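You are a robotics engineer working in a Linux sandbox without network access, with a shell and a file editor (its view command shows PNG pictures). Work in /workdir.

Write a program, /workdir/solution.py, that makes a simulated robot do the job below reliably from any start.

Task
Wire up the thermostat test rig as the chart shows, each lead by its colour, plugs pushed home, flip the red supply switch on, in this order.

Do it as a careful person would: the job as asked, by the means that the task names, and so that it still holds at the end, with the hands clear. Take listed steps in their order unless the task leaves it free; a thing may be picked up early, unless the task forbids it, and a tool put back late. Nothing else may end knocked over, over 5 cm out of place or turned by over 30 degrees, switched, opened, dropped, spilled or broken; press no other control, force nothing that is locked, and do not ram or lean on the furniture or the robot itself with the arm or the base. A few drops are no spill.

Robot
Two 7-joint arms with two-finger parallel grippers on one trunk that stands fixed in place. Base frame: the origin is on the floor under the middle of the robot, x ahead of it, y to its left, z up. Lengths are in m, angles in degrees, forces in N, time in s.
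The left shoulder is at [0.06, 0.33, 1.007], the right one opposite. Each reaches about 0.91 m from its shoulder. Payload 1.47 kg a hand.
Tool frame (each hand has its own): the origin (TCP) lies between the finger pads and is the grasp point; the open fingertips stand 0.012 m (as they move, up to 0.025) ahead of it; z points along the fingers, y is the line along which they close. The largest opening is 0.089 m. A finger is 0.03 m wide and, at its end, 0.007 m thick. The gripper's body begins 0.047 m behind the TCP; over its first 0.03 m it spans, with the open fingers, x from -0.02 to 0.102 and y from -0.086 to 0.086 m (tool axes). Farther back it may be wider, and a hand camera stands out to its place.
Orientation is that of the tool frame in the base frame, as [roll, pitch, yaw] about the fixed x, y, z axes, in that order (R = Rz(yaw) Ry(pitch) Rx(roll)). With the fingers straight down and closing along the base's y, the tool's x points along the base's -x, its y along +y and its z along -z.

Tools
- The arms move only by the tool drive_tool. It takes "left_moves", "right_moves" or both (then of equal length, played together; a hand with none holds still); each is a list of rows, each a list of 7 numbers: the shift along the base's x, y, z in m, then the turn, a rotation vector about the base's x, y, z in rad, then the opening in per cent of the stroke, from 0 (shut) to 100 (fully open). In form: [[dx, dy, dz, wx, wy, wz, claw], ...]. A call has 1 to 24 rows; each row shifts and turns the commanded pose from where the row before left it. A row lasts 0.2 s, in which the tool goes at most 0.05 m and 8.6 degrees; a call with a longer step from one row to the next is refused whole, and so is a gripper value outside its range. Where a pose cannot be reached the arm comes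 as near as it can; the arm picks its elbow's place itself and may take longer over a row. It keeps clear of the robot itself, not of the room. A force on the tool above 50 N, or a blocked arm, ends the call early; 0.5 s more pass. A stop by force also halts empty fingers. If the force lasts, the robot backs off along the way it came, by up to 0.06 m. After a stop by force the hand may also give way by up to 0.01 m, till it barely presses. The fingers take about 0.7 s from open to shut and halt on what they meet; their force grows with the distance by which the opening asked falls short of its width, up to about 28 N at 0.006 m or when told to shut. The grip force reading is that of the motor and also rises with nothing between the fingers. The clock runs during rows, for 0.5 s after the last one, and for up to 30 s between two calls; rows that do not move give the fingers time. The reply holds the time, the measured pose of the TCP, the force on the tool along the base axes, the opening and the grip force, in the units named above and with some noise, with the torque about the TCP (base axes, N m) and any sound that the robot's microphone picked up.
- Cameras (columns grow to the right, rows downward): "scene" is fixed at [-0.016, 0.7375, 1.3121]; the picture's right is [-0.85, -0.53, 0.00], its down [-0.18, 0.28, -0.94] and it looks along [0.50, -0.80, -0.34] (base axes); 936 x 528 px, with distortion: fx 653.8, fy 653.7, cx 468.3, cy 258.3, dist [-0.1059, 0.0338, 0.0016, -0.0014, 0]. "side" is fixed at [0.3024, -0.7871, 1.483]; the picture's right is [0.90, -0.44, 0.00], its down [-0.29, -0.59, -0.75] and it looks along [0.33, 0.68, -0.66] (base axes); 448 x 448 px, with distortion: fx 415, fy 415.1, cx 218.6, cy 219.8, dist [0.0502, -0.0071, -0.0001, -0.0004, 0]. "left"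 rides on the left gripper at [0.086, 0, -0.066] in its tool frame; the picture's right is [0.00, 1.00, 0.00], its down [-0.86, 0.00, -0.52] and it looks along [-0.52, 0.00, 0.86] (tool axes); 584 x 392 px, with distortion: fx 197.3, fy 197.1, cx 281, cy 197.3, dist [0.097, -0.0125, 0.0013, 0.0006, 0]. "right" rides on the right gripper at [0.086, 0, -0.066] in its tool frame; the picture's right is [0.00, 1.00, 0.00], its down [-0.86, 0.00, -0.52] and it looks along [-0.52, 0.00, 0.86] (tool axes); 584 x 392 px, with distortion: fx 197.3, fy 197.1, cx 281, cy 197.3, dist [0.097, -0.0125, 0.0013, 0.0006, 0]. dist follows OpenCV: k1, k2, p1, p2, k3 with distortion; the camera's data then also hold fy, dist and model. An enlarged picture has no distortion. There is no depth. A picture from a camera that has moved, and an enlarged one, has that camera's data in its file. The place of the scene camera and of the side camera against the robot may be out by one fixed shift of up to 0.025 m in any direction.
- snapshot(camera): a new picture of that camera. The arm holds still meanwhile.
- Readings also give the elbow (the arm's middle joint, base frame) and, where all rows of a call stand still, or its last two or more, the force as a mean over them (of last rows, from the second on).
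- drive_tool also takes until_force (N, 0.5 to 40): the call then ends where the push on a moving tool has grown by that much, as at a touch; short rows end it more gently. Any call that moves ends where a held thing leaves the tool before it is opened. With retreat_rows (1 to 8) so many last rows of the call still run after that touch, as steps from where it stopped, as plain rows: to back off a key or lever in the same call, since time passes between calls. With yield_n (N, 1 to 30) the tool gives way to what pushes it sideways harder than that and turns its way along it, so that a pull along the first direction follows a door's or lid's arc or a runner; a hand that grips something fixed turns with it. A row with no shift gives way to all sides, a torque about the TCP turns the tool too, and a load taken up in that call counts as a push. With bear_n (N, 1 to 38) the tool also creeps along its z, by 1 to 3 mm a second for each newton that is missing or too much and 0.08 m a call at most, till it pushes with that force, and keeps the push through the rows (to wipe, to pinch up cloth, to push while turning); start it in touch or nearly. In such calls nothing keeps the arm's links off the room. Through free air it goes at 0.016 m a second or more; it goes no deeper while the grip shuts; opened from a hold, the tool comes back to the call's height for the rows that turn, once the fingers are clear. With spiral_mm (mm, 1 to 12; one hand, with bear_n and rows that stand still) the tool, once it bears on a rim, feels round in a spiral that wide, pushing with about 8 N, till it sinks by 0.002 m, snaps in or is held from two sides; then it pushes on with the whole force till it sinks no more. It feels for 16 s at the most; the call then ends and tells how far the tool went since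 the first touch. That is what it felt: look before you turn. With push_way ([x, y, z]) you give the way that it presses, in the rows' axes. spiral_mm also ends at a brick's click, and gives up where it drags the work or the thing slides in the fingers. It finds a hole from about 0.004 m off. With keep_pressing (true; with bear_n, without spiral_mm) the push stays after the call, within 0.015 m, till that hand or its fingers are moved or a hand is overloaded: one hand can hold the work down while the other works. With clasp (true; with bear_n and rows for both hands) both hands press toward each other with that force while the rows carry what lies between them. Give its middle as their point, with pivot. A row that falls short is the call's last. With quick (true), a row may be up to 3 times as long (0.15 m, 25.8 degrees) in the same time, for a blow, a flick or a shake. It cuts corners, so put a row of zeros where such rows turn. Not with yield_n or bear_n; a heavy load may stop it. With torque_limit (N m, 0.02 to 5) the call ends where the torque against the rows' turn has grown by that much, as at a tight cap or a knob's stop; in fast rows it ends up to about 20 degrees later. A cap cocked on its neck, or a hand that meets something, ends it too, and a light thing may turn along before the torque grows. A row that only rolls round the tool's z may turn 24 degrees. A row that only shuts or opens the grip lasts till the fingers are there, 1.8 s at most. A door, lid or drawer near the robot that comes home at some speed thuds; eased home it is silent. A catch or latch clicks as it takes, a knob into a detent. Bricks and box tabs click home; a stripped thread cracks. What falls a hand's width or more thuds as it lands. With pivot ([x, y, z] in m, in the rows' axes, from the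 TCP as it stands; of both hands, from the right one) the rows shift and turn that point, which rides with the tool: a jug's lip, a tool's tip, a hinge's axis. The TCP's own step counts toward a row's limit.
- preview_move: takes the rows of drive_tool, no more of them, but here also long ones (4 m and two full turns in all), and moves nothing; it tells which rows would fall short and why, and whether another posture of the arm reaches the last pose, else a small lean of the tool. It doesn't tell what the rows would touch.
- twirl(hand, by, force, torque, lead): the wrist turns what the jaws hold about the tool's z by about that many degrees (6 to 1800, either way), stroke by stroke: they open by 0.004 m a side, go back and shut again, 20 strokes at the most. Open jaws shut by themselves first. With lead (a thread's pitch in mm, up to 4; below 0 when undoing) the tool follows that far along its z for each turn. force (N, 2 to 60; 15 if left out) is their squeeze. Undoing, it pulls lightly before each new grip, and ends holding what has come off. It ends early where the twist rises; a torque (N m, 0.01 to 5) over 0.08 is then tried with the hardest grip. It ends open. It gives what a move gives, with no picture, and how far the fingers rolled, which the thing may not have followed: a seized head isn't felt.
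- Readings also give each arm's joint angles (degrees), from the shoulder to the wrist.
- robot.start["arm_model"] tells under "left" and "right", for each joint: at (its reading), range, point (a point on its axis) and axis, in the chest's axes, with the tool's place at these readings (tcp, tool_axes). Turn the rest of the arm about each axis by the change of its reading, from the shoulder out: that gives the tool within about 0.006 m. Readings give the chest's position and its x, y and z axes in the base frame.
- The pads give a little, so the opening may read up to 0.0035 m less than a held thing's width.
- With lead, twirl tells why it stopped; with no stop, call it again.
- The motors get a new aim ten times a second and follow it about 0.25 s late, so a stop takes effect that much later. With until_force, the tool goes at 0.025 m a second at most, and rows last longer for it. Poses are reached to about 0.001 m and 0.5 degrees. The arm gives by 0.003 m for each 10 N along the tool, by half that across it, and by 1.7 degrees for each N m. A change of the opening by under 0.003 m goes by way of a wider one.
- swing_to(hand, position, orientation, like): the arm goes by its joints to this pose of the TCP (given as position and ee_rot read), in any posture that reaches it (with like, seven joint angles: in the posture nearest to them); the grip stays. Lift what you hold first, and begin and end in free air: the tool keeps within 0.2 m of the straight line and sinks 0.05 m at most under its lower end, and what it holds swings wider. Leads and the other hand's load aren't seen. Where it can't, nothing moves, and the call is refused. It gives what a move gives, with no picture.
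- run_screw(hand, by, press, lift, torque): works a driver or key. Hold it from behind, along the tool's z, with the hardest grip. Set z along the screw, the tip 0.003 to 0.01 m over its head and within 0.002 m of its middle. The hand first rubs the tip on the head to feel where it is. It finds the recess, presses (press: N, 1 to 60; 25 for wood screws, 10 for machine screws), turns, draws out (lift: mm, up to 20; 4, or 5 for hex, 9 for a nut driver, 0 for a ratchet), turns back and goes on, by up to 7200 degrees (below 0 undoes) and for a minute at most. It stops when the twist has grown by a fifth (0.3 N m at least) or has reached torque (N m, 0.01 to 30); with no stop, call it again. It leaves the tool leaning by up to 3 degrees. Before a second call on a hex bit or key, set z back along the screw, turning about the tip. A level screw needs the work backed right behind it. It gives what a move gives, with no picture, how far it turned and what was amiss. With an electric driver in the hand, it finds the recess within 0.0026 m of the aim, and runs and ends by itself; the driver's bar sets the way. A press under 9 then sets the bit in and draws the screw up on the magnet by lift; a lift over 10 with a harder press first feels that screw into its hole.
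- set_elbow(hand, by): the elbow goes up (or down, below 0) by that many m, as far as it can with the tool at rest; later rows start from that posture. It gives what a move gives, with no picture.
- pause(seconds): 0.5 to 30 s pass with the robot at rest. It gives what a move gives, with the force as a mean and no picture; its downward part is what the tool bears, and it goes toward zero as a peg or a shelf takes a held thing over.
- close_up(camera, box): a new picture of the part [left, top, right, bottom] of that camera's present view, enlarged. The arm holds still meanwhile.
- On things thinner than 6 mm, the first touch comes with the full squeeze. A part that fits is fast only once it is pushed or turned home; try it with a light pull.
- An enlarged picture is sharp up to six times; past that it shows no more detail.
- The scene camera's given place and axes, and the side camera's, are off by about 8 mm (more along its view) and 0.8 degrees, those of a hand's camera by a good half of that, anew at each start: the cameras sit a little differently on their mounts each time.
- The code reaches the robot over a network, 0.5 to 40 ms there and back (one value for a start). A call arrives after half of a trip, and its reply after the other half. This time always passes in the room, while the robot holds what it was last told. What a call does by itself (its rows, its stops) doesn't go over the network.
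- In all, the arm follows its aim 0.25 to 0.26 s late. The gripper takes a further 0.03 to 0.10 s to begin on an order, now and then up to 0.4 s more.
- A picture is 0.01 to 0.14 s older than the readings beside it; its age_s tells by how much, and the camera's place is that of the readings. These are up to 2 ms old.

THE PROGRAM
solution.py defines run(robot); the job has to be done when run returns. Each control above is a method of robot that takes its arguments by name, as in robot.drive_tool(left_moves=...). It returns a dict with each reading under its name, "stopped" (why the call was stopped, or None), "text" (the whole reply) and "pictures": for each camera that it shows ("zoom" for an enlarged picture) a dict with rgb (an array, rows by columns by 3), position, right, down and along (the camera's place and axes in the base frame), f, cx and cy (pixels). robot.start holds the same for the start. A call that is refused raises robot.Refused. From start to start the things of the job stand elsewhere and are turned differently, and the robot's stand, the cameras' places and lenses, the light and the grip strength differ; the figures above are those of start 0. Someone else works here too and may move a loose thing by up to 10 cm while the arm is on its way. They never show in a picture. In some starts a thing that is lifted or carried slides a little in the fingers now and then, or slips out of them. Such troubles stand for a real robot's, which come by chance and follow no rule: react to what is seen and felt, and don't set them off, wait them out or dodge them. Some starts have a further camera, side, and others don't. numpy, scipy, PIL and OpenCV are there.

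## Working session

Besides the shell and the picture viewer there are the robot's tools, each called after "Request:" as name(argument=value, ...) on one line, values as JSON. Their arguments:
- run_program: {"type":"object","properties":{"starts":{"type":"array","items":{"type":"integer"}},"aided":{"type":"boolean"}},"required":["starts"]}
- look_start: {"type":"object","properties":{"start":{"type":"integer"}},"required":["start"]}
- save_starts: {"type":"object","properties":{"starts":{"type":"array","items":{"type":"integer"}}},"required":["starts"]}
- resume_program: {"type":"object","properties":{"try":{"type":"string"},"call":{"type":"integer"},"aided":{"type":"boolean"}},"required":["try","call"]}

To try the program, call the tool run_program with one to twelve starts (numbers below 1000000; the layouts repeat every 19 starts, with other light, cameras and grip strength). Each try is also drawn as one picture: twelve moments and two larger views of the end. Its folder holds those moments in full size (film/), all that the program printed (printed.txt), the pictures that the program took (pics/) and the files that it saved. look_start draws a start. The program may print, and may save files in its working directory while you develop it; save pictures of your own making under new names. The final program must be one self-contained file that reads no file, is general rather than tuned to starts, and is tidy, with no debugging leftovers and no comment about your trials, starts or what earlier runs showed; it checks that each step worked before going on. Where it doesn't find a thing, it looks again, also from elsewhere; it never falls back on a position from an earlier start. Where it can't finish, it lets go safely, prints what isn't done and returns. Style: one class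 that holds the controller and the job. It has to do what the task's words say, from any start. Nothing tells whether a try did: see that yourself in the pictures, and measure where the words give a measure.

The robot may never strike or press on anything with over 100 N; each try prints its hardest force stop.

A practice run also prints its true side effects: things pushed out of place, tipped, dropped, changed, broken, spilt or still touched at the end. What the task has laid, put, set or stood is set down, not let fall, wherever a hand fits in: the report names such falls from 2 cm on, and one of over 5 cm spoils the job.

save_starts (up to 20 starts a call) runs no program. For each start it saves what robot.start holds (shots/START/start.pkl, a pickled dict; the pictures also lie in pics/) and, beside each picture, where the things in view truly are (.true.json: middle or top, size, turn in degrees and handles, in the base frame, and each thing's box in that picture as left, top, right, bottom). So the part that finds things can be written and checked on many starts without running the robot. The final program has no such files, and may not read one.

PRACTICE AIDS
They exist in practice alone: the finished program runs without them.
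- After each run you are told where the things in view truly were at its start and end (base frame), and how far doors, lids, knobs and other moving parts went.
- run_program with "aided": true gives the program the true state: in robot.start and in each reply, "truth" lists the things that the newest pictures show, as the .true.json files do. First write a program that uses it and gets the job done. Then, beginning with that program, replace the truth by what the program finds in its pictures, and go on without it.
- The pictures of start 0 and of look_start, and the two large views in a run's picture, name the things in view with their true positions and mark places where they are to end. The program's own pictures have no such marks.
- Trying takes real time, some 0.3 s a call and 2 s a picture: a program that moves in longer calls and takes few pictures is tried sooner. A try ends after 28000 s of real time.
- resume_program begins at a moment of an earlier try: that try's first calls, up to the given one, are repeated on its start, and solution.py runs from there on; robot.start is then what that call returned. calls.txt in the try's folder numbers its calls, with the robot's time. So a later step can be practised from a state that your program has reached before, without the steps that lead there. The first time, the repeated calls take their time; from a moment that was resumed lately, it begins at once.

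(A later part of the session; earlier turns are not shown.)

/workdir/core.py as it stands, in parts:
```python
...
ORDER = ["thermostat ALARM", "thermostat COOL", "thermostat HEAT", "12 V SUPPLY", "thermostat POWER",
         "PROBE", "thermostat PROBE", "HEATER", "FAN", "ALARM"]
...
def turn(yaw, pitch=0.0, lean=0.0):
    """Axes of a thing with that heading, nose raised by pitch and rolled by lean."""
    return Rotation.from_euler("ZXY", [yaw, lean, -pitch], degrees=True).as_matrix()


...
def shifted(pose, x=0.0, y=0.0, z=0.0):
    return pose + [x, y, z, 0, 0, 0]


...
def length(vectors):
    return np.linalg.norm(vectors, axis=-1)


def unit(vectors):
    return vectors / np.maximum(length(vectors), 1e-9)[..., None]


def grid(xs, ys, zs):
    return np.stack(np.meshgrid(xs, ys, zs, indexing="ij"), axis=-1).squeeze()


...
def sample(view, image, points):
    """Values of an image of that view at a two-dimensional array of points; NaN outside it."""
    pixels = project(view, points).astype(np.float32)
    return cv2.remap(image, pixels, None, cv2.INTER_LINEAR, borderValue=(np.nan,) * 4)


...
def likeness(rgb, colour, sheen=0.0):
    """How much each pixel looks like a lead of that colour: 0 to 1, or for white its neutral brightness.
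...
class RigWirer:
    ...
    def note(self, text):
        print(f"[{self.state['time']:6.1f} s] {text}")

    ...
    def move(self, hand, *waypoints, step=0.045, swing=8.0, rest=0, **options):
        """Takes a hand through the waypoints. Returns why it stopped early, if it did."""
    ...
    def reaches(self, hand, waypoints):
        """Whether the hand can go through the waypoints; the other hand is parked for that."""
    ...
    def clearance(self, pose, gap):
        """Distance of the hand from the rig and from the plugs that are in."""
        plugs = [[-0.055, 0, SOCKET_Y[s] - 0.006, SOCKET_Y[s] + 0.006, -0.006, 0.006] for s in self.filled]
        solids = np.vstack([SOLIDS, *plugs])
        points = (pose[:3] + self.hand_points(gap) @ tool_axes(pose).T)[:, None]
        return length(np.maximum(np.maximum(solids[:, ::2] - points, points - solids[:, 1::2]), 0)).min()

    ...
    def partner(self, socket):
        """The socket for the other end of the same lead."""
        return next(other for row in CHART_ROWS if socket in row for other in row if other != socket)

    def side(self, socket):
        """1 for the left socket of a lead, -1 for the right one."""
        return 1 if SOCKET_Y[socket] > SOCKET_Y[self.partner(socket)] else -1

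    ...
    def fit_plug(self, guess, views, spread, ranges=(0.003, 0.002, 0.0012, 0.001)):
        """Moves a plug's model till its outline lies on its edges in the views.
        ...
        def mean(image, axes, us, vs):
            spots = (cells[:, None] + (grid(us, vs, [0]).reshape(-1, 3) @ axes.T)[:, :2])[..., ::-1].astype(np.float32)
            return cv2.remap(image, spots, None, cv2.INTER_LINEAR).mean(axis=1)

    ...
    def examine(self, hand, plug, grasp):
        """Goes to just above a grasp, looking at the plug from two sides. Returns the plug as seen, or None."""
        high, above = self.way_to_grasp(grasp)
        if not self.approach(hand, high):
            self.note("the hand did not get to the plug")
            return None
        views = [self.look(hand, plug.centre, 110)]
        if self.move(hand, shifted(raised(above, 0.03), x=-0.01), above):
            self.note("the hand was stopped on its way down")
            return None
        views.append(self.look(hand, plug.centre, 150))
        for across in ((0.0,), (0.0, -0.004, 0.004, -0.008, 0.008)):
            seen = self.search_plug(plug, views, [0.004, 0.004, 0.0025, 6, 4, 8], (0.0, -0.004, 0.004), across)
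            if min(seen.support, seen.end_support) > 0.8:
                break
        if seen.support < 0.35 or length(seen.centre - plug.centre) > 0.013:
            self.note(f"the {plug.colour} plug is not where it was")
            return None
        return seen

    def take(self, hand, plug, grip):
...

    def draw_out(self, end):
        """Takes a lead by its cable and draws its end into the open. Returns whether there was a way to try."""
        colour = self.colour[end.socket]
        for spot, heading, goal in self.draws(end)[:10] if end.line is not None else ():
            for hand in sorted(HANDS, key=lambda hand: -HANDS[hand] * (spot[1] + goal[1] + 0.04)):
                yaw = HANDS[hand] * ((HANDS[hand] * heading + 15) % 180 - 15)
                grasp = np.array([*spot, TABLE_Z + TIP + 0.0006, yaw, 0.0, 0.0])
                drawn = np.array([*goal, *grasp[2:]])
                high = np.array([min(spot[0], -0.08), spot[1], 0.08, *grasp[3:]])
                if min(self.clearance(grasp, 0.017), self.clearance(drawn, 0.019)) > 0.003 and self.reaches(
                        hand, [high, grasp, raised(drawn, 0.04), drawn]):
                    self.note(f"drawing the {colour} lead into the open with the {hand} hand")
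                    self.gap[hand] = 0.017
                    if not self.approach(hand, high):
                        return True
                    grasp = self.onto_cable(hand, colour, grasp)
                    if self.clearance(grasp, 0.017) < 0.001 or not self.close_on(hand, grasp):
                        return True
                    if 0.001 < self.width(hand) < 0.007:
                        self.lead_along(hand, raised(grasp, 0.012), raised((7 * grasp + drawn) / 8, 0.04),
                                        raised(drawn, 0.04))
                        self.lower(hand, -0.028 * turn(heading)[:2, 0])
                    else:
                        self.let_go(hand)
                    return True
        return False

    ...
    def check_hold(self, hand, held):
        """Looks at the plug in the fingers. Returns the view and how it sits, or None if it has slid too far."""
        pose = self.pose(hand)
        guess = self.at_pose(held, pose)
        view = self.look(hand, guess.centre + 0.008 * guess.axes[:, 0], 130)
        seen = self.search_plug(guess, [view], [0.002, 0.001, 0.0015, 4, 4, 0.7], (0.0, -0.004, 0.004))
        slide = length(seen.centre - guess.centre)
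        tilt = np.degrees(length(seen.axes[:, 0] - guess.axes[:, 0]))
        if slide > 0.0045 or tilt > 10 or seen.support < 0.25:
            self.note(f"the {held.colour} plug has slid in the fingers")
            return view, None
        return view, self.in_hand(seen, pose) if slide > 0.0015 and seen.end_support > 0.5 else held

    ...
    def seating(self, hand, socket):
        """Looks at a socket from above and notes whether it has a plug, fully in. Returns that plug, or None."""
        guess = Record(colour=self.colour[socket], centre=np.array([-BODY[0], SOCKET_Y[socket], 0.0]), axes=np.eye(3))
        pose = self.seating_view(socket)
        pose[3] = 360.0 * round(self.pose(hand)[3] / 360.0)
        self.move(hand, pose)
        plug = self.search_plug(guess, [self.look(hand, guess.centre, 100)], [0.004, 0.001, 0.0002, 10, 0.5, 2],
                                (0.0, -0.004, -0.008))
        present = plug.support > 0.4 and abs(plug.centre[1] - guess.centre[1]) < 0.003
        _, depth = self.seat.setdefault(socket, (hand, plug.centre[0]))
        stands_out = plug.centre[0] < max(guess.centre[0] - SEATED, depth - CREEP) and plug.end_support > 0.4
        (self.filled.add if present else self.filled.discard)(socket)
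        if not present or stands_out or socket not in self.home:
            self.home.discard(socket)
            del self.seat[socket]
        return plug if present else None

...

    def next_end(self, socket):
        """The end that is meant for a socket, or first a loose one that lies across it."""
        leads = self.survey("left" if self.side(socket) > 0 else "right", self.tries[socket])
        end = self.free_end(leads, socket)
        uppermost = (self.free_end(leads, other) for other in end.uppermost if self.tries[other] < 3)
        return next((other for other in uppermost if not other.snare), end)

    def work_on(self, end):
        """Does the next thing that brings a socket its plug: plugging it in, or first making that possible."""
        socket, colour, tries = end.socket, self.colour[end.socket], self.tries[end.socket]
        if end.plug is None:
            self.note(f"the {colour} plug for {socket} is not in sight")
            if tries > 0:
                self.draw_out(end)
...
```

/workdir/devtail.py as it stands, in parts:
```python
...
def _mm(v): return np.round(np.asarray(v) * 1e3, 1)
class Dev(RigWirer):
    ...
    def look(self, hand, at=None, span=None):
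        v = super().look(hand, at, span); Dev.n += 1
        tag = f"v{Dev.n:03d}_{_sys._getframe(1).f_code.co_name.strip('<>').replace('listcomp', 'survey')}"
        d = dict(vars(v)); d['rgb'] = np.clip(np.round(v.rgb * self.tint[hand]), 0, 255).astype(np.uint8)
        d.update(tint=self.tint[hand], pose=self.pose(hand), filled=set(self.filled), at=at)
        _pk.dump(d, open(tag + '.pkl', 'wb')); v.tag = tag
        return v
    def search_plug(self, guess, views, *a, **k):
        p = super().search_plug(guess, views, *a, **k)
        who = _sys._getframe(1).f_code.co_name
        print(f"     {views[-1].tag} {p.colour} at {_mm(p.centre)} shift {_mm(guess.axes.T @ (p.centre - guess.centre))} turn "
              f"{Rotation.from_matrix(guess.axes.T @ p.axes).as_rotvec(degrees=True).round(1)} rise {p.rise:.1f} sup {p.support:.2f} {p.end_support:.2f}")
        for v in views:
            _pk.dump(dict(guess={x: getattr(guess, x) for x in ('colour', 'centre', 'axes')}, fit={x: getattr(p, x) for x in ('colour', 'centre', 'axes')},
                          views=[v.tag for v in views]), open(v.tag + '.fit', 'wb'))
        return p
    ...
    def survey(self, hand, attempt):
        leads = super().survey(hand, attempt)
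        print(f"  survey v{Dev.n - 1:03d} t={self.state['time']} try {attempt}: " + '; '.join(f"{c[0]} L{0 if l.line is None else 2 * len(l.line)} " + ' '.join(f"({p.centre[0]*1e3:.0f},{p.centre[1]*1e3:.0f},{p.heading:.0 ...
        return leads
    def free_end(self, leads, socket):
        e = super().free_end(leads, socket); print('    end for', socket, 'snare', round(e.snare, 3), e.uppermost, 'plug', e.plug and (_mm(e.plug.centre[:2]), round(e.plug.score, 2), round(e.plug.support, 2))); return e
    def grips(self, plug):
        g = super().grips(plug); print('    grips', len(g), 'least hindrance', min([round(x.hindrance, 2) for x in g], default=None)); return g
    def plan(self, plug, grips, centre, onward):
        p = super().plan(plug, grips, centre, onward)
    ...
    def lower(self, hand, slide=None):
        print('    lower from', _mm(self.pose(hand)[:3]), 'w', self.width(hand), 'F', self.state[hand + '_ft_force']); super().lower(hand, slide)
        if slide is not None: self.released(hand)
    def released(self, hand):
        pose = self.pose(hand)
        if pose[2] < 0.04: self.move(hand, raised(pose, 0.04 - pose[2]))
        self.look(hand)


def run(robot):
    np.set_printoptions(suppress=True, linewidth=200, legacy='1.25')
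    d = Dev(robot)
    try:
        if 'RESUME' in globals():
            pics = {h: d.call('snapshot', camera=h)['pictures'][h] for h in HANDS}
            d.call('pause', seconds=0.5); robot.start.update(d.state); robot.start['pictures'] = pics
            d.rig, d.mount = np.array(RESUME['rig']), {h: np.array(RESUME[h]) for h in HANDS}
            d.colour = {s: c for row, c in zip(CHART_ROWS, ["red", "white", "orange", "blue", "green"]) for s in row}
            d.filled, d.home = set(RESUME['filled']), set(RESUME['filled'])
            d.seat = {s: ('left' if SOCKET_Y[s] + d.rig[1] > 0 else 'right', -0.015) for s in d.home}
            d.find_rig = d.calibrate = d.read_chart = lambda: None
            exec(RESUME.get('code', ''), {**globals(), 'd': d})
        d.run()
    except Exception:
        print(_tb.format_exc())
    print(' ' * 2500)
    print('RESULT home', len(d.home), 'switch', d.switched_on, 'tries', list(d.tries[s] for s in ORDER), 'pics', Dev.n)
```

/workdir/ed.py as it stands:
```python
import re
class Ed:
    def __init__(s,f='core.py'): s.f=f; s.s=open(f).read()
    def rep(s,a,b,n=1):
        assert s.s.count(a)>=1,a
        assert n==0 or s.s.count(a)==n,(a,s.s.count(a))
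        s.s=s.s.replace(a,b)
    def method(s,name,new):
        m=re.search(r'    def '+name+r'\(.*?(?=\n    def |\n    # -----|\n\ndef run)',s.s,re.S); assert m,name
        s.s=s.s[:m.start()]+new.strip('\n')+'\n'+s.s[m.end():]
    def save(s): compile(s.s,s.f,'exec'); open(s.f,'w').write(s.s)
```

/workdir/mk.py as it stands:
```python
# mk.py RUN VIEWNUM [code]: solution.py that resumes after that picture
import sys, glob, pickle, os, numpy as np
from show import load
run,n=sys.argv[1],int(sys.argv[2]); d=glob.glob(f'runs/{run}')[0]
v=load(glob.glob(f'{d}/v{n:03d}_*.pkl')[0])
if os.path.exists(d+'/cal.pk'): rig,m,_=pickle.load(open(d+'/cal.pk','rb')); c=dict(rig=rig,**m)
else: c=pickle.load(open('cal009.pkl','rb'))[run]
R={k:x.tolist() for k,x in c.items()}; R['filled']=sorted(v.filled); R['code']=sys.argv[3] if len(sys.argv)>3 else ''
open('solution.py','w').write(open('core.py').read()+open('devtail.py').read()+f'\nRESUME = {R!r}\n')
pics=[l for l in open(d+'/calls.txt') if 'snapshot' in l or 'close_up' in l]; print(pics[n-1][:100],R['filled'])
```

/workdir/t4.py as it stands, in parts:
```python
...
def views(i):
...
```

View /workdir/view/a.png

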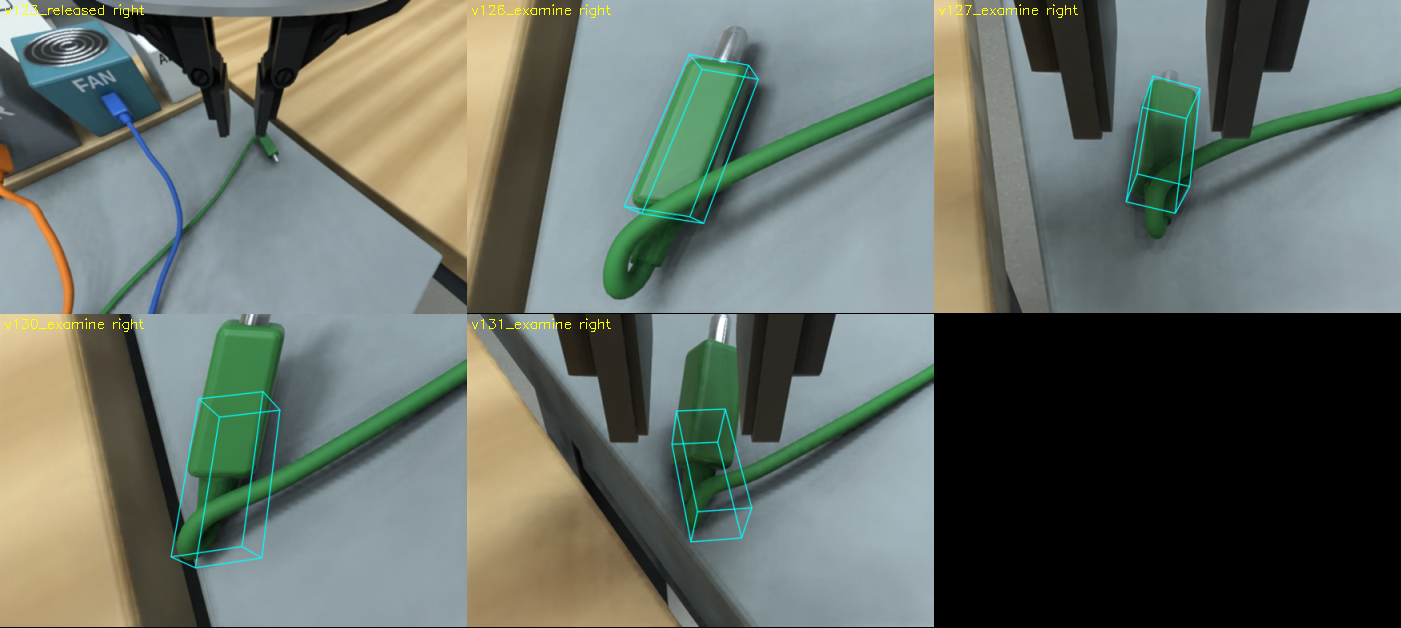

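```bash
cd /workdir && cat > e3.py <<'EOF'
from ed import Ed
e=Ed()
e.rep('''        for across in ((0.0,), (0.0, -0.004, 0.004, -0.008, 0.008)):
            seen = self.search_plug(plug, views, [0.004, 0.004, 0.0025, 6, 4, 8], (0.0, -0.004, 0.004), across)
            if min(seen.support, seen.end_support) > 0.8:
                break
        if seen.support < 0.35 or length(seen.centre - plug.centre) > 0.013:
            self.note(f"the {plug.colour} plug is not where it was")
            return None
        return seen
''','''        for along, across in ((1, 0), (3, 2)):
            seen = self.search_plug(plug, views, [0.004, 0.004, 0.0025, 6, 4, 8], along, across)
            if min(seen.support, seen.end_support) > 0.8:
                break
        if seen.support < 0.4 or length(seen.centre - plug.centre) > 0.017 or self.is_reversed(seen, views[0]):
            self.note(f"the {plug.colour} plug does not lie as it seemed to")
            return None
        return seen
''')
e.method('search_plug','''    def search_plug(self, guess, views, spread, along, across=0):
        """The best of the fits that begin up to so many steps of 4 mm along the plug's axis and across it."""
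        shifts = 0.004 * np.array(list(product(range(-along, along + 1), range(-across, across + 1))))
        fits = [self.fit_plug(Record(colour=guess.colour, centre=guess.centre + guess.axes[:, :2] @ shift,
                                     axes=guess.axes), views, spread) for shift in shifts]
        return max(fits, key=lambda plug: plug.support + plug.end_support - 15 * length(plug.centre - guess.centre))

    def is_reversed(self, plug, view):
        """Whether the view shows more of a plug's colour where its pin should be than where its boot should."""
        spots = plug.centre + grid([-0.02, 0.0, 0.02], [-0.0015, 0.0, 0.0015], [0.002]) @ plug.axes.T
        boot, body, pin = sample(view, likeness(view.rgb, plug.colour), spots).mean(axis=1)
        return pin - boot > 0.15 * body
''')
e.rep('''[0.002, 0.001, 0.0015, 4, 4, 0.7], (0.0, -0.004, 0.004))''','''[0.002, 0.001, 0.0015, 4, 4, 0.7], 1)''')
e.rep('''        plug = self.search_plug(guess, [self.look(hand, guess.centre, 100)], [0.004, 0.001, 0.0002, 10, 0.5, 2],
                                (0.0, -0.004, -0.008))
''','''        plug = self.search_plug(guess, [self.look(hand, guess.centre, 100)], [0.004, 0.001, 0.0002, 10, 0.5, 2], 2)
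''')
e.rep('''                        self.lower(hand, -0.028 * turn(heading)[:2, 0])
''','''                        self.lower(hand, -0.028 * turn(heading)[:2, 0])
                        self.shed(hand, spot)
''')
e.rep('''    def draw_out(self, end):''','''    def shed(self, hand, origin):
        """Takes the open fingers, tips first, back toward where a draw began: a bend that clings to one drops off."""
        pose = self.pose(hand)
        way = origin - pose[:2]
        share = min(1.0, 0.06 / length(way))
        ahead, aside = unit(way) @ turn(pose[3])[:2, :2]
        for tilt in (40, 25, 0):
            tipped = np.array([*(pose[:2] + share * way), 0.02, pose[3], tilt * ahead, tilt * aside])
            if self.clearance(tipped, 0.019) > 0.01 and self.reaches(hand, [tipped]):
                self.move(hand, shifted(pose, z=0.02 - pose[2]), tipped, shifted(tipped, z=0.04), step=0.012, swing=5.0)
                return

    def draw_out(self, end):''')
e.method('next_end','''    def next_end(self, socket):
        """The end that is meant for a socket, or first the loose end of another plugged lead.

        That is one that lies across it, or one too near the rig for a firm grip, whose cable more loops would cover.
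        """
        leads = self.survey("left" if self.side(socket) > 0 else "right", self.tries[socket])
        end = self.free_end(leads, socket)
        loose = [self.free_end(leads, other) for other in ORDER
                 if other not in self.filled and self.partner(other) in self.filled and self.tries[other] < 3]
        across = [other for other in loose if other.socket in end.uppermost and not other.snare]
        cramped = [other for other in loose if other.plug and not any(grip.firm for grip in self.grips(other.plug))]
        return [*across, *cramped, end][0]
''')
e.save()
s=open('devtail.py').read()
s=s.replace('''        if slide is not None: self.released(hand)
''','''    def shed(self, hand, origin):
        super().shed(hand, origin); print('    shed', self.pose(hand)[3:].round()); self.released(hand)
''')
s=s.replace('''        e = super().free_end(leads, socket); print('    end for', socket, 'snare', round(e.snare, 3), e.uppermost, 'plug', e.plug and (_mm(e.plug.centre[:2]), round(e.plug.score, 2), round(e.plug.support, 2))); return e
''','''        return super().free_end(leads, socket)
    def work_on(self, e):
        print('    end for', e.socket, 'snare', round(e.snare, 3), e.uppermost, 'plug', e.plug and (_mm(e.plug.centre[:2]), round(e.plug.score, 2), round(e.plug.support, 2))); super().work_on(e)
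''')
s=s.replace("g = super().grips(plug); print(","g = super().grips(plug)\n        if _sys._getframe(1).f_code.co_name == 'work_on': print(")
s=s.replace("default=None)); return g","default=None))\n        return g")
s=s.replace("print(' ' * 2500)","print(' ' * 2500)")
open('devtail.py','w').write(s)
EOF
python3 e3.py && cat core.py devtail.py > solution.py && python3 -c "import solution" && python3 mk.py 018_start71 41 'd.tries["thermostat POWER"]=0
_w=d.work_on
def once(e):
    _w(e); d.park("left"); d.look("left"); raise RuntimeError("enough")
d.work_on=once' && sed -n '212,218p' runs/018_start71/calls.txt
```

```text
216 309.2 s close_up
 ['12 V SUPPLY', 'thermostat ALARM', 'thermostat COOL', 'thermostat HEAT']
212 306.1 s swing_to
213 307.9 s swing_to
214 309.1 s pause
215 309.2 s close_up
216 309.2 s close_up
217 314.9 s swing_to
218 314.9 s preview_move
```

```bash
cd /workdir && python3 mk.py 018_start71 43 'def experiment():
    d.gap["left"]=0.019; d.yaw["left"]=70; print(d.pose("left")); d.look("left")
    d.shed("left", np.array([-0.1528,0.0249])); d.park("left")
d.run=experiment'
```

```text
237 348.6 s snapshot
 ['12 V SUPPLY', 'thermostat ALARM', 'thermostat COOL', 'thermostat HEAT']
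```

Request:
resume_program(try="018_start71", call=234)

```text
start 71: the program ran to its end; ended at 358 s after 10 calls; force stops 0; side effects: none; picture: runs/021_start71/film.png
truly, at the start (base frame, m): red lead middle [0.58, -0.211, 0.745]; red plug middle [0.549, 0.003, 0.746], turned 120.0 degrees; red plug middle [0.587, -0.43, 0.746], turned -176.0 degrees; white lead middle [0.437, -0.213, 0.743]; white plug middle [0.439, 0.009, 0.746], turned 103.0 degrees; white plug middle [0.434, -0.436, 0.746], turned 95.0 degrees; orange lead middle [0.586, -0.119, 0.743]; orange plug middle [0.616, 0.091, 0.746], turned 43.0 degrees; orange plug middle [0.545, -0.332, 0.746], turned 168.0 degrees; blue lead middle [0.624, -0.127, 0.744]; blue plug middle [0.573, 0.084, 0.746], turned 140.0 degrees; blue plug middle [0.633, -0.346, 0.746], turned 126.0 degrees; green lead middle [0.492, -0.118, 0.743]; green plug middle [0.5, 0.102, 0.746], turned 107.0 degrees; green plug middle [0.482, -0.338, 0.746], turned 96.0 degrees; red supply switch middle [0.709, 0.078, 0.825], turned to -12.0 degrees (shut -12.0, open 12.0)
truly, at the end (base frame, m): red lead middle [0.527, 0.049, 0.756]; red plug middle [0.665, 0.078, 0.785], turned -168.0 degrees; red plug middle [0.484, -0.069, 0.746], turned 11.0 degrees; white lead middle [0.424, -0.214, 0.743]; white plug middle [0.438, 0.008, 0.746], turned 157.0 degrees; white plug middle [0.434, -0.436, 0.746], turned 45.0 degrees; orange lead middle [0.547, -0.045, 0.757]; orange plug middle [0.665, -0.144, 0.786], turned -94.0 degrees; orange plug middle [0.477, -0.126, 0.746], turned 11.0 degrees; blue lead middle [0.587, -0.313, 0.752]; blue plug middle [0.665, -0.178, 0.785], turned -172.0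 degrees; blue plug middle [0.672, -0.494, 0.746], turned 67.0 degrees; green lead middle [0.498, -0.259, 0.752]; green plug middle [0.665, -0.211, 0.785], turned -159.0 degrees; green plug middle [0.484, -0.426, 0.746], turned 34.0 degrees; red supply switch middle [0.709, 0.078, 0.825], turned to -12.0 degrees (shut -12.0, open 12.0)
truly, parts that move: red supply switch turns from -12 (shut) to 12 (open) degrees: -12 at the start, -12 to -12 on the way, -12 at the end
                                                                                                                                                                                                                                                                                                                                                                                                                                                                                                                                                                                                                                                                                                                                                                                                                                                                                                                                                                                                                                                                                                                                                                                                                                                                                                                                                                                                                                                                                                                                                                                                                                                                                                                                                                                                                                                                                                                                                                                                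                                                                                                                                                                                                                                                                                                                                                                                                                                                                                                                            
RESULT home 4 switch False tries [0, 0, 0, 0, 0, 0, 0, 0, 0, 0] pics 2
```

```bash
cd /workdir && grep -v '^ *$' runs/021_start71/printed.txt | cut -c1-200; python3 show.py 021_start71 . 2 0.8
```

```text
[-0.19541002  0.24008385  0.01018086 70.12444693  0.20000274 -0.29999817]
    shed [ 70. -34. -21.]
RESULT home 4 switch False tries [0, 0, 0, 0, 0, 0, 0, 0, 0, 0] pics 2
2 (314, 467, 3)
```

View /workdir/view/a.png

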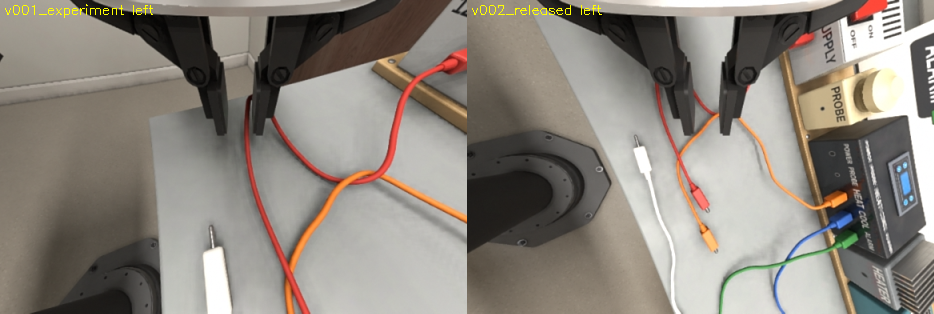

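```bash
cd /workdir && cat > e4.py <<'EOF'
from ed import Ed
e=Ed()
e.method('shed','''    def shed(self, hand, origin):
        """Takes the open fingers, tips first, back toward where a draw began: a bend that clings to one drops off."""
        pose = self.pose(hand)
        way = origin - pose[:2]
        x, y = pose[:2] + way * min(0.5, 0.06 / length(way))
        z = np.interp(x, [-0.13, -0.08], [0.02, 0.036])  # over the cables that leave the rig
        ahead, aside = unit(way) @ turn(pose[3])[:2, :2]
        for tilt in (40, 25, 0):
            tipped = np.array([x, y, z, pose[3], tilt * ahead, tilt * aside])
            if self.clearance(tipped, 0.019) > 0.01 and self.reaches(hand, [tipped]):
                self.move(hand, shifted(pose, z=0.02 - pose[2]), tipped, shifted(tipped, z=0.04), step=0.012, swing=5.0)
                return
''')
e.save()
EOF
python3 e4.py && cat core.py devtail.py > solution.py && python3 -c "import solution" && cp core.py core_v6.py
```

```text
(no output)
```

Request:
run_program(starts=[43,62,71,109,75,76,66,78,73,87])

```text
start 43: the program ran to its end; ended at 996 s after 674 calls; force stops 0; side effects: none; picture: runs/022_start43/film.png
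truly, at the start (base frame, m): red lead middle [0.51, -0.099, 0.744]; red plug middle [0.546, 0.117, 0.746], turned 86.0 degrees; red plug middle [0.486, -0.314, 0.747], turned 99.0 degrees; white lead middle [0.355, -0.109, 0.744]; white plug middle [0.371, 0.112, 0.746], turned -2.0 degrees; white plug middle [0.361, -0.33, 0.746], turned 159.0 degrees; orange lead middle [0.364, -0.114, 0.743]; orange plug middle [0.33, 0.1, 0.746], turned 126.0 degrees; orange plug middle [0.41, -0.328, 0.746], turned 132.0 degrees; blue lead middle [0.459, -0.205, 0.743]; blue plug middle [0.385, -0.002, 0.746], turned 119.0 degrees; blue plug middle [0.487, -0.422, 0.746], turned 115.0 degrees; green lead middle [0.489, -0.129, 0.743]; green plug middle [0.442, 0.085, 0.746], turned 125.0 degrees; green plug middle [0.54, -0.343, 0.746], turned 74.0 degrees; red supply switch middle [0.609, 0.078, 0.825], turned to -12.0 degrees (shut -12.0, open 12.0)
truly, at the end (base frame, m): red lead middle [0.496, 0.047, 0.764]; red plug middle [0.565, 0.078, 0.786], turned 90.0 degrees; red plug middle [0.565, -0.079, 0.786], turned 87.0 degrees; white lead middle [0.458, -0.072, 0.764]; white plug middle [0.567, -0.013, 0.786], turned 156.0 degrees; white plug middle [0.567, -0.112, 0.786], turned 151.0 degrees; orange lead middle [0.454, -0.206, 0.763]; orange plug middle [0.565, -0.145, 0.786], turned -43.0 degrees; orange plug middle [0.565, -0.282, 0.785], turned -4.0 degrees; blue lead middle [0.457, -0.271, 0.762]; blue plug middle [0.565, -0.178, 0.785], turned -160.0 degrees; blue plug middle [0.565, -0.365, 0.786], turned -47.0 degrees; green lead middle [0.472, -0.314, 0.761]; green plug middle [0.565, -0.211, 0.786], turned -165.0 degrees; green plug middle [0.565, -0.442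, 0.785], turned -10.0 degrees; red supply switch middle [0.611, 0.078, 0.825], turned to 12.0 degrees (shut -12.0, open 12.0)
truly, parts that move: red supply switch turns from -12 (shut) to 12 (open) degrees: -12 at the start, -12 to 12 on the way, 12 at the end
                                                                                                                                                                                                                                                                                                                                                                                                                                                                                                                                                                                                                                                                                                                                                                                                                                                                                                                                                                                                                                                                                                                                                                                                                                                                                                                                                                                                                                                                                                                                                                                                                                                                                                                                                                                                                                                                                                                                                                                                                                                                                                                                                                                                                     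                                                                                                                                                                                                                                                                                                     
RESULT home 10 switch True tries [1, 1, 1, 2, 2, 1, 1, 1, 1, 6] pics 129

start 62: the program ran to its end; ended at 1025 s after 676 calls; force stops 0; side effects: none; picture: runs/022_start62/film.png
truly, at the start (base frame, m): red lead middle [0.51, -0.099, 0.744]; red plug middle [0.546, 0.117, 0.746], turned 86.0 degrees; red plug middle [0.486, -0.314, 0.747], turned 99.0 degrees; white lead middle [0.355, -0.109, 0.744]; white plug middle [0.371, 0.112, 0.746], turned -2.0 degrees; white plug middle [0.361, -0.33, 0.746], turned 159.0 degrees; orange lead middle [0.364, -0.114, 0.743]; orange plug middle [0.33, 0.1, 0.746], turned 126.0 degrees; orange plug middle [0.41, -0.328, 0.746], turned 132.0 degrees; blue lead middle [0.459, -0.205, 0.743]; blue plug middle [0.385, -0.002, 0.746], turned 119.0 degrees; blue plug middle [0.487, -0.422, 0.746], turned 115.0 degrees; green lead middle [0.489, -0.129, 0.743]; green plug middle [0.442, 0.085, 0.746], turned 125.0 degrees; green plug middle [0.54, -0.343, 0.746], turned 74.0 degrees; red supply switch middle [0.609, 0.078, 0.825], turned to -12.0 degrees (shut -12.0, open 12.0)
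truly, at the end (base frame, m): red lead middle [0.478, 0.037, 0.759]; red plug middle [0.565, 0.078, 0.785], turned -172.0 degrees; red plug middle [0.565, -0.079, 0.785], turned 14.0 degrees; white lead middle [0.473, -0.021, 0.762]; white plug middle [0.567, -0.013, 0.786], turned -136.0 degrees; white plug middle [0.567, -0.112, 0.786], turned 97.0 degrees; orange lead middle [0.454, -0.225, 0.762]; orange plug middle [0.565, -0.145, 0.786], turned 169.0 degrees; orange plug middle [0.565, -0.282, 0.786], turned 62.0 degrees; blue lead middle [0.49, -0.242, 0.765]; blue plug middle [0.565, -0.178, 0.786], turned -20.0 degrees; blue plug middle [0.565, -0.365, 0.786], turned -90.0 degrees; green lead middle [0.475, -0.309, 0.762]; green plug middle [0.565, -0.211, 0.786], turned -96.0 degrees; green plug middle [0.565, -0.442, 0.786], turned 94.0 degrees; red supply switch middle [0.611, 0.078, 0.825], turned to 12.0 degrees (shut -12.0, open 12.0)
truly, parts that move: red supply switch turns from -12 (shut) to 12 (open) degrees: -12 at the start, -12 to 12 on the way, 12 at the end
                                                                                                                                                                                                                                                                                                                                                                                                                                                                                                                                                                                                                                                                                                                                                                                                                                                                                                                                                                                                                                                                                                                                                                                                                                                                                                                                           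                                                                                                                                                                                                                                                                                                                                                                                                                                                                                                                                                                                                                                                                                                                                                                                                                                                                                                                                                                                                                                                                                                                                                                               
RESULT home 10 switch True tries [1, 1, 1, 2, 2, 1, 5, 1, 2, 3] pics 125

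start 71: the program ran to its end; ended at 1073 s after 761 calls; force stops 0; side effects: none; picture: runs/022_start71/film.png
truly, at the start (base frame, m): red lead middle [0.58, -0.211, 0.745]; red plug middle [0.549, 0.003, 0.746], turned 120.0 degrees; red plug middle [0.587, -0.43, 0.746], turned -176.0 degrees; white lead middle [0.437, -0.213, 0.743]; white plug middle [0.439, 0.009, 0.746], turned 103.0 degrees; white plug middle [0.434, -0.436, 0.746], turned 95.0 degrees; orange lead middle [0.586, -0.119, 0.743]; orange plug middle [0.616, 0.091, 0.746], turned 43.0 degrees; orange plug middle [0.545, -0.332, 0.746], turned 168.0 degrees; blue lead middle [0.624, -0.127, 0.744]; blue plug middle [0.573, 0.084, 0.746], turned 140.0 degrees; blue plug middle [0.633, -0.346, 0.746], turned 126.0 degrees; green lead middle [0.492, -0.118, 0.743]; green plug middle [0.5, 0.102, 0.746], turned 107.0 degrees; green plug middle [0.482, -0.338, 0.746], turned 96.0 degrees; red supply switch middle [0.709, 0.078, 0.825], turned to -12.0 degrees (shut -12.0, open 12.0)
truly, at the end (base frame, m): red lead middle [0.634, -0.013, 0.777]; red plug middle [0.664, 0.076, 0.785], turned 161.0 degrees; red plug middle [0.665, -0.079, 0.786], turned 90.0 degrees; white lead middle [0.55, -0.064, 0.765]; white plug middle [0.665, -0.013, 0.786], turned -180.0 degrees; white plug middle [0.668, -0.112, 0.786], turned 20.0 degrees; orange lead middle [0.617, -0.139, 0.777]; orange plug middle [0.665, -0.144, 0.786], turned -106.0 degrees; orange plug middle [0.665, -0.281, 0.786], turned -87.0 degrees; blue lead middle [0.558, -0.271, 0.761]; blue plug middle [0.665, -0.178, 0.786], turned -155.0 degrees; blue plug middle [0.665, -0.365, 0.786], turned 171.0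 degrees; green lead middle [0.563, -0.326, 0.764]; green plug middle [0.665, -0.211, 0.785], turned 162.0 degrees; green plug middle [0.665, -0.442, 0.786], turned 7.0 degrees; red supply switch middle [0.709, 0.078, 0.825], turned to -12.0 degrees (shut -12.0, open 12.0)
truly, parts that move: red supply switch turns from -12 (shut) to 12 (open) degrees: -12 at the start, -12 to -12 on the way, -12 at the end
                                                                                                                                                                                                                                                                                                                                                                                                                                                                                                                                                                                                                                                                                                                                                                                                                                                                                                                                                                                                                                                                                                                                                                                                                                                                                                                                                                                                                                                                                                                                                                                                                                                                                                                                                                                                                                                                                                                                                                                                                                                                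                                                                                                                                                                                                                                                                                                                                                                                                                                                         
RESULT home 9 switch False tries [1, 1, 1, 1, 3, 16, 1, 2, 2, 1] pics 121

start 109: the program ran to its end; ended at 806 s after 534 calls; force stops 0; side effects: none; picture: runs/022_start109/film.png
truly, at the start (base frame, m): red lead middle [0.58, -0.211, 0.745]; red plug middle [0.549, 0.003, 0.746], turned 120.0 degrees; red plug middle [0.587, -0.43, 0.746], turned -176.0 degrees; white lead middle [0.437, -0.213, 0.743]; white plug middle [0.439, 0.009, 0.746], turned 103.0 degrees; white plug middle [0.434, -0.436, 0.746], turned 95.0 degrees; orange lead middle [0.586, -0.119, 0.743]; orange plug middle [0.616, 0.091, 0.746], turned 43.0 degrees; orange plug middle [0.545, -0.332, 0.746], turned 168.0 degrees; blue lead middle [0.624, -0.127, 0.744]; blue plug middle [0.573, 0.084, 0.746], turned 140.0 degrees; blue plug middle [0.633, -0.346, 0.746], turned 126.0 degrees; green lead middle [0.492, -0.118, 0.743]; green plug middle [0.5, 0.102, 0.746], turned 107.0 degrees; green plug middle [0.482, -0.338, 0.746], turned 96.0 degrees; red supply switch middle [0.709, 0.078, 0.825], turned to -12.0 degrees (shut -12.0, open 12.0)
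truly, at the end (base frame, m): red lead middle [0.586, -0.051, 0.77]; red plug middle [0.665, 0.078, 0.786], turned -101.0 degrees; red plug middle [0.665, -0.079, 0.785], turned 90.0 degrees; white lead middle [0.555, -0.08, 0.767]; white plug middle [0.667, -0.013, 0.786], turned 169.0 degrees; white plug middle [0.667, -0.112, 0.786], turned -98.0 degrees; orange lead middle [0.586, -0.155, 0.771]; orange plug middle [0.665, -0.144, 0.786], turned -104.0 degrees; orange plug middle [0.665, -0.281, 0.786], turned -73.0 degrees; blue lead middle [0.558, -0.268, 0.761]; blue plug middle [0.665, -0.178, 0.785], turned -165.0 degrees; blue plug middle [0.665, -0.365, 0.785], turned 11.0 degrees; green lead middle [0.563, -0.326, 0.765]; green plug middle [0.665, -0.211, 0.786], turned 138.0 degrees; green plug middle [0.665, -0.442, 0.786], turned -140.0 degrees; red supply switch middle [0.711, 0.078, 0.825], turned to 12.0 degrees (shut -12.0, open 12.0)
truly, parts that move: red supply switch turns from -12 (shut) to 12 (open) degrees: -12 at the start, -12 to 12 on the way, 12 at the end
                                                                                                                                                                                                                                                                                                                                                                                                                                                                                                                                                                                                                                                                                                                                                                                                                                                                                                                                                                                                                                                                                                                                                                                                                                                                                                                                       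                                                                                                                                                                                                                                                                                                                                                                                                                                                                                                                                                                                                                                                                                                                                                                                                                                                                                                                                                                                                                                                                                                                                                                                   
RESULT home 10 switch True tries [1, 1, 1, 1, 2, 1, 1, 3, 2, 1] pics 102

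start 75: the program ran to its end; ended at 820 s after 573 calls; force stops 0; side effects: none; picture: runs/022_start75/film.png
truly, at the start (base frame, m): red lead middle [0.522, -0.07, 0.743]; red plug middle [0.526, 0.15, 0.747], turned 90.0 degrees; red plug middle [0.516, -0.29, 0.746], turned 32.0 degrees; white lead middle [0.401, -0.003, 0.743]; white plug middle [0.406, 0.219, 0.746], turned 102.0 degrees; white plug middle [0.396, -0.226, 0.746], turned 94.0 degrees; orange lead middle [0.516, 0.027, 0.743]; orange plug middle [0.542, 0.246, 0.746], turned 119.0 degrees; orange plug middle [0.489, -0.191, 0.746], turned 74.0 degrees; blue lead middle [0.585, 0.02, 0.743]; blue plug middle [0.593, 0.24, 0.746], turned 113.0 degrees; blue plug middle [0.576, -0.2, 0.746], turned 112.0 degrees; green lead middle [0.451, -0.031, 0.743]; green plug middle [0.452, 0.189, 0.746], turned 109.0 degrees; green plug middle [0.449, -0.252, 0.746], turned 98.0 degrees; red supply switch middle [0.659, 0.228, 0.825], turned to -12.0 degrees (shut -12.0, open 12.0)
truly, at the end (base frame, m): red lead middle [0.512, 0.174, 0.763]; red plug middle [0.615, 0.228, 0.786], turned -177.0 degrees; red plug middle [0.615, 0.071, 0.786], turned -59.0 degrees; white lead middle [0.501, 0.092, 0.763]; white plug middle [0.617, 0.137, 0.786], turned 174.0 degrees; white plug middle [0.617, 0.038, 0.786], turned -72.0 degrees; orange lead middle [0.51, -0.067, 0.759]; orange plug middle [0.615, 0.005, 0.786], turned -7.0 degrees; orange plug middle [0.615, -0.132, 0.786], turned -12.0 degrees; blue lead middle [0.508, -0.122, 0.762]; blue plug middle [0.615, -0.028, 0.786], turned 144.0 degrees; blue plug middle [0.615, -0.215, 0.786], turned -171.0 degrees; green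 lead middle [0.512, -0.177, 0.766]; green plug middle [0.615, -0.061, 0.786], turned -141.0 degrees; green plug middle [0.615, -0.292, 0.786], turned 174.0 degrees; red supply switch middle [0.661, 0.228, 0.825], turned to 12.0 degrees (shut -12.0, open 12.0)
truly, parts that move: red supply switch turns from -12 (shut) to 12 (open) degrees: -12 at the start, -12 to 12 on the way, 12 at the end
                                                                                                                                                                                                                                                                                                                                                                                                                                                                                                                                                                                                                                                                                                                                                                                                                                                                                                                                                                                                                                                                                                                                                                                                                                                                                                                                                                                                                                                                                                                                                                                                                                                                                                                                                                                                                                                                                                                                                                                                                                                                               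                                                                                                                                                                                                                                                                                                                                                                                                                                           
RESULT home 10 switch True tries [1, 4, 1, 1, 2, 1, 1, 1, 2, 1] pics 107

start 76: the program ran to its end; ended at 913 s after 614 calls; force stops 0; side effects: none; picture: runs/022_start76/film.png
truly, at the start (base frame, m): red lead middle [0.625, -0.166, 0.743]; red plug middle [0.634, 0.054, 0.746], turned 93.0 degrees; red plug middle [0.615, -0.386, 0.746], turned 111.0 degrees; white lead middle [0.49, -0.255, 0.743]; white plug middle [0.489, -0.033, 0.746], turned 104.0 degrees; white plug middle [0.491, -0.478, 0.746], turned 96.0 degrees; orange lead middle [0.585, -0.162, 0.743]; orange plug middle [0.596, 0.058, 0.746], turned 123.0 degrees; orange plug middle [0.573, -0.382, 0.746], turned 107.0 degrees; blue lead middle [0.676, -0.241, 0.743]; blue plug middle [0.67, -0.021, 0.746], turned 117.0 degrees; blue plug middle [0.682, -0.462, 0.746], turned 115.0 degrees; green lead middle [0.643, -0.237, 0.743]; green plug middle [0.641, -0.017, 0.746], turned 110.0 degrees; green plug middle [0.644, -0.458, 0.746], turned 99.0 degrees; red supply switch middle [0.759, 0.028, 0.825], turned to -12.0 degrees (shut -12.0, open 12.0)
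truly, at the end (base frame, m): red lead middle [0.617, -0.025, 0.76]; red plug middle [0.715, 0.028, 0.786], turned 170.0 degrees; red plug middle [0.715, -0.129, 0.786], turned 24.0 degrees; white lead middle [0.601, -0.109, 0.763]; white plug middle [0.717, -0.063, 0.786], turned -81.0 degrees; white plug middle [0.717, -0.162, 0.786], turned -78.0 degrees; orange lead middle [0.604, -0.27, 0.761]; orange plug middle [0.715, -0.195, 0.785], turned 175.0 degrees; orange plug middle [0.715, -0.332, 0.785], turned -17.0 degrees; blue lead middle [0.61, -0.341, 0.762]; blue plug middle [0.715, -0.229, 0.786], turned 121.0 degrees; blue plug middle [0.715, -0.415, 0.786], turned 9.0 degrees; green lead middle [0.622, -0.354, 0.769]; green plug middle [0.715, -0.261, 0.786], turned -135.0 degrees; green plug middle [0.715, -0.492, 0.785], turned 90.0 degrees; red supply switch middle [0.761, 0.028, 0.825], turned to 12.0 degrees (shut -12.0, open 12.0)
truly, parts that move: red supply switch turns from -12 (shut) to 12 (open) degrees: -12 at the start, -12 to 12 on the way, 12 at the end
                                                                                                                                                                                                                                                                                                                                                                                                                                                                                                                                                                                                                                                                                                                                                                                                                                                                                                                                                                                                                                                                                                                                                                                                                                                                                                                                             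                                                                                                                                                                                                                                                                                                                                                                                                                                                                                                                                                                                                                                                                                                                                                                                                                                                                                                                                                                                                                                                                                                                                                                             
RESULT home 10 switch True tries [1, 1, 1, 1, 2, 1, 1, 1, 5, 2] pics 113

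start 66: the program ran to its end; ended at 1201 s after 824 calls; force stops 0; side effects: none; picture: runs/022_start66/film.png
truly, at the start (base frame, m): red lead middle [0.524, -0.051, 0.743]; red plug middle [0.515, 0.169, 0.747], turned 93.0 degrees; red plug middle [0.532, -0.271, 0.746], turned 162.0 degrees; white lead middle [0.425, 0.037, 0.743]; white plug middle [0.446, 0.258, 0.746], turned 97.0 degrees; white plug middle [0.402, -0.185, 0.746], turned 90.0 degrees; orange lead middle [0.506, 0.027, 0.743]; orange plug middle [0.528, 0.246, 0.746], turned -161.0 degrees; orange plug middle [0.473, -0.191, 0.746], turned 76.0 degrees; blue lead middle [0.565, -0.044, 0.743]; blue plug middle [0.548, 0.175, 0.746], turned 120.0 degrees; blue plug middle [0.582, -0.264, 0.746], turned 118.0 degrees; green lead middle [0.475, -0.037, 0.743]; green plug middle [0.473, 0.183, 0.746], turned 130.0 degrees; green plug middle [0.494, -0.256, 0.746], turned 84.0 degrees; red supply switch middle [0.659, 0.228, 0.825], turned to -12.0 degrees (shut -12.0, open 12.0)
truly, at the end (base frame, m): red lead middle [0.51, 0.154, 0.765]; red plug middle [0.615, 0.228, 0.786], turned -17.0 degrees; red plug middle [0.615, 0.071, 0.786], turned -94.0 degrees; white lead middle [0.507, 0.098, 0.764]; white plug middle [0.617, 0.137, 0.786], turned -90.0 degrees; white plug middle [0.617, 0.038, 0.786], turned -90.0 degrees; orange lead middle [0.506, -0.05, 0.761]; orange plug middle [0.615, 0.006, 0.786], turned 162.0 degrees; orange plug middle [0.615, -0.132, 0.785], turned 9.0 degrees; blue lead middle [0.508, -0.124, 0.761]; blue plug middle [0.615, -0.028, 0.786], turned 164.0 degrees; blue plug middle [0.615, -0.215, 0.785], turned 3.0 degrees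; green lead middle [0.513, -0.172, 0.766]; green plug middle [0.615, -0.061, 0.786], turned -153.0 degrees; green plug middle [0.615, -0.292, 0.786], turned -91.0 degrees; red supply switch middle [0.661, 0.228, 0.825], turned to 12.0 degrees (shut -12.0, open 12.0)
truly, parts that move: red supply switch turns from -12 (shut) to 12 (open) degrees: -12 at the start, -12 to 12 on the way, 12 at the end
                                                                                                                                                                                                                                                                                                                                                                                                                                                                                                                                                                                                                                                                                                                                                                                                                                                                                                                                                                                                                                                                                                                                                                                                                                                                                                                                                                                                                                                                                                                                                                                                                                                                                                                                                                                                                                                                                                                                                                                                                                                                        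                                                                                                                                                                                                                                                                                                                                                                                                                                                  
RESULT home 10 switch True tries [1, 1, 1, 1, 2, 6, 8, 1, 2, 1] pics 152

start 78: the program ran to its end; ended at 1019 s after 676 calls; force stops 0; side effects: none; picture: runs/022_start78/film.png
truly, at the start (base frame, m): red lead middle [0.555, -0.218, 0.743]; red plug middle [0.553, -0.001, 0.747], turned 102.0 degrees; red plug middle [0.539, -0.437, 0.746], turned 100.0 degrees; white lead middle [0.449, -0.221, 0.743]; white plug middle [0.42, -0.005, 0.747], turned 113.0 degrees; white plug middle [0.446, -0.443, 0.746], turned 166.0 degrees; orange lead middle [0.562, -0.126, 0.744]; orange plug middle [0.563, 0.093, 0.746], turned 123.0 degrees; orange plug middle [0.571, -0.346, 0.746], turned 98.0 degrees; blue lead middle [0.627, -0.193, 0.743]; blue plug middle [0.624, 0.027, 0.746], turned 116.0 degrees; blue plug middle [0.629, -0.413, 0.746], turned 115.0 degrees; green lead middle [0.459, -0.108, 0.744]; green plug middle [0.445, 0.111, 0.746], turned 178.0 degrees; green plug middle [0.472, -0.327, 0.746], turned 4.0 degrees; red supply switch middle [0.709, 0.078, 0.825], turned to -12.0 degrees (shut -12.0, open 12.0)
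truly, at the end (base frame, m): red lead middle [0.599, 0.053, 0.776]; red plug middle [0.665, 0.078, 0.786], turned 90.0 degrees; red plug middle [0.665, -0.079, 0.786], turned 90.0 degrees; white lead middle [0.566, -0.029, 0.761]; white plug middle [0.667, -0.013, 0.786], turned -129.0 degrees; white plug middle [0.667, -0.112, 0.786], turned -164.0 degrees; orange lead middle [0.564, -0.188, 0.76]; orange plug middle [0.665, -0.144, 0.786], turned -156.0 degrees; orange plug middle [0.665, -0.282, 0.786], turned 65.0 degrees; blue lead middle [0.56, -0.264, 0.762]; blue plug middle [0.665, -0.177, 0.786], turned -99.0 degrees; blue plug middle [0.665, -0.365, 0.786], turned -56.0 degrees; green lead middle [0.578, -0.291, 0.769]; green plug middle [0.665, -0.21, 0.786], turned 112.0 degrees; green plug middle [0.665, -0.441, 0.786], turned 61.0 degrees; red supply switch middle [0.711, 0.078, 0.825], turned to 12.0 degrees (shut -12.0, open 12.0)
truly, parts that move: red supply switch turns from -12 (shut) to 12 (open) degrees: -12 at the start, -12 to 12 on the way, 12 at the end
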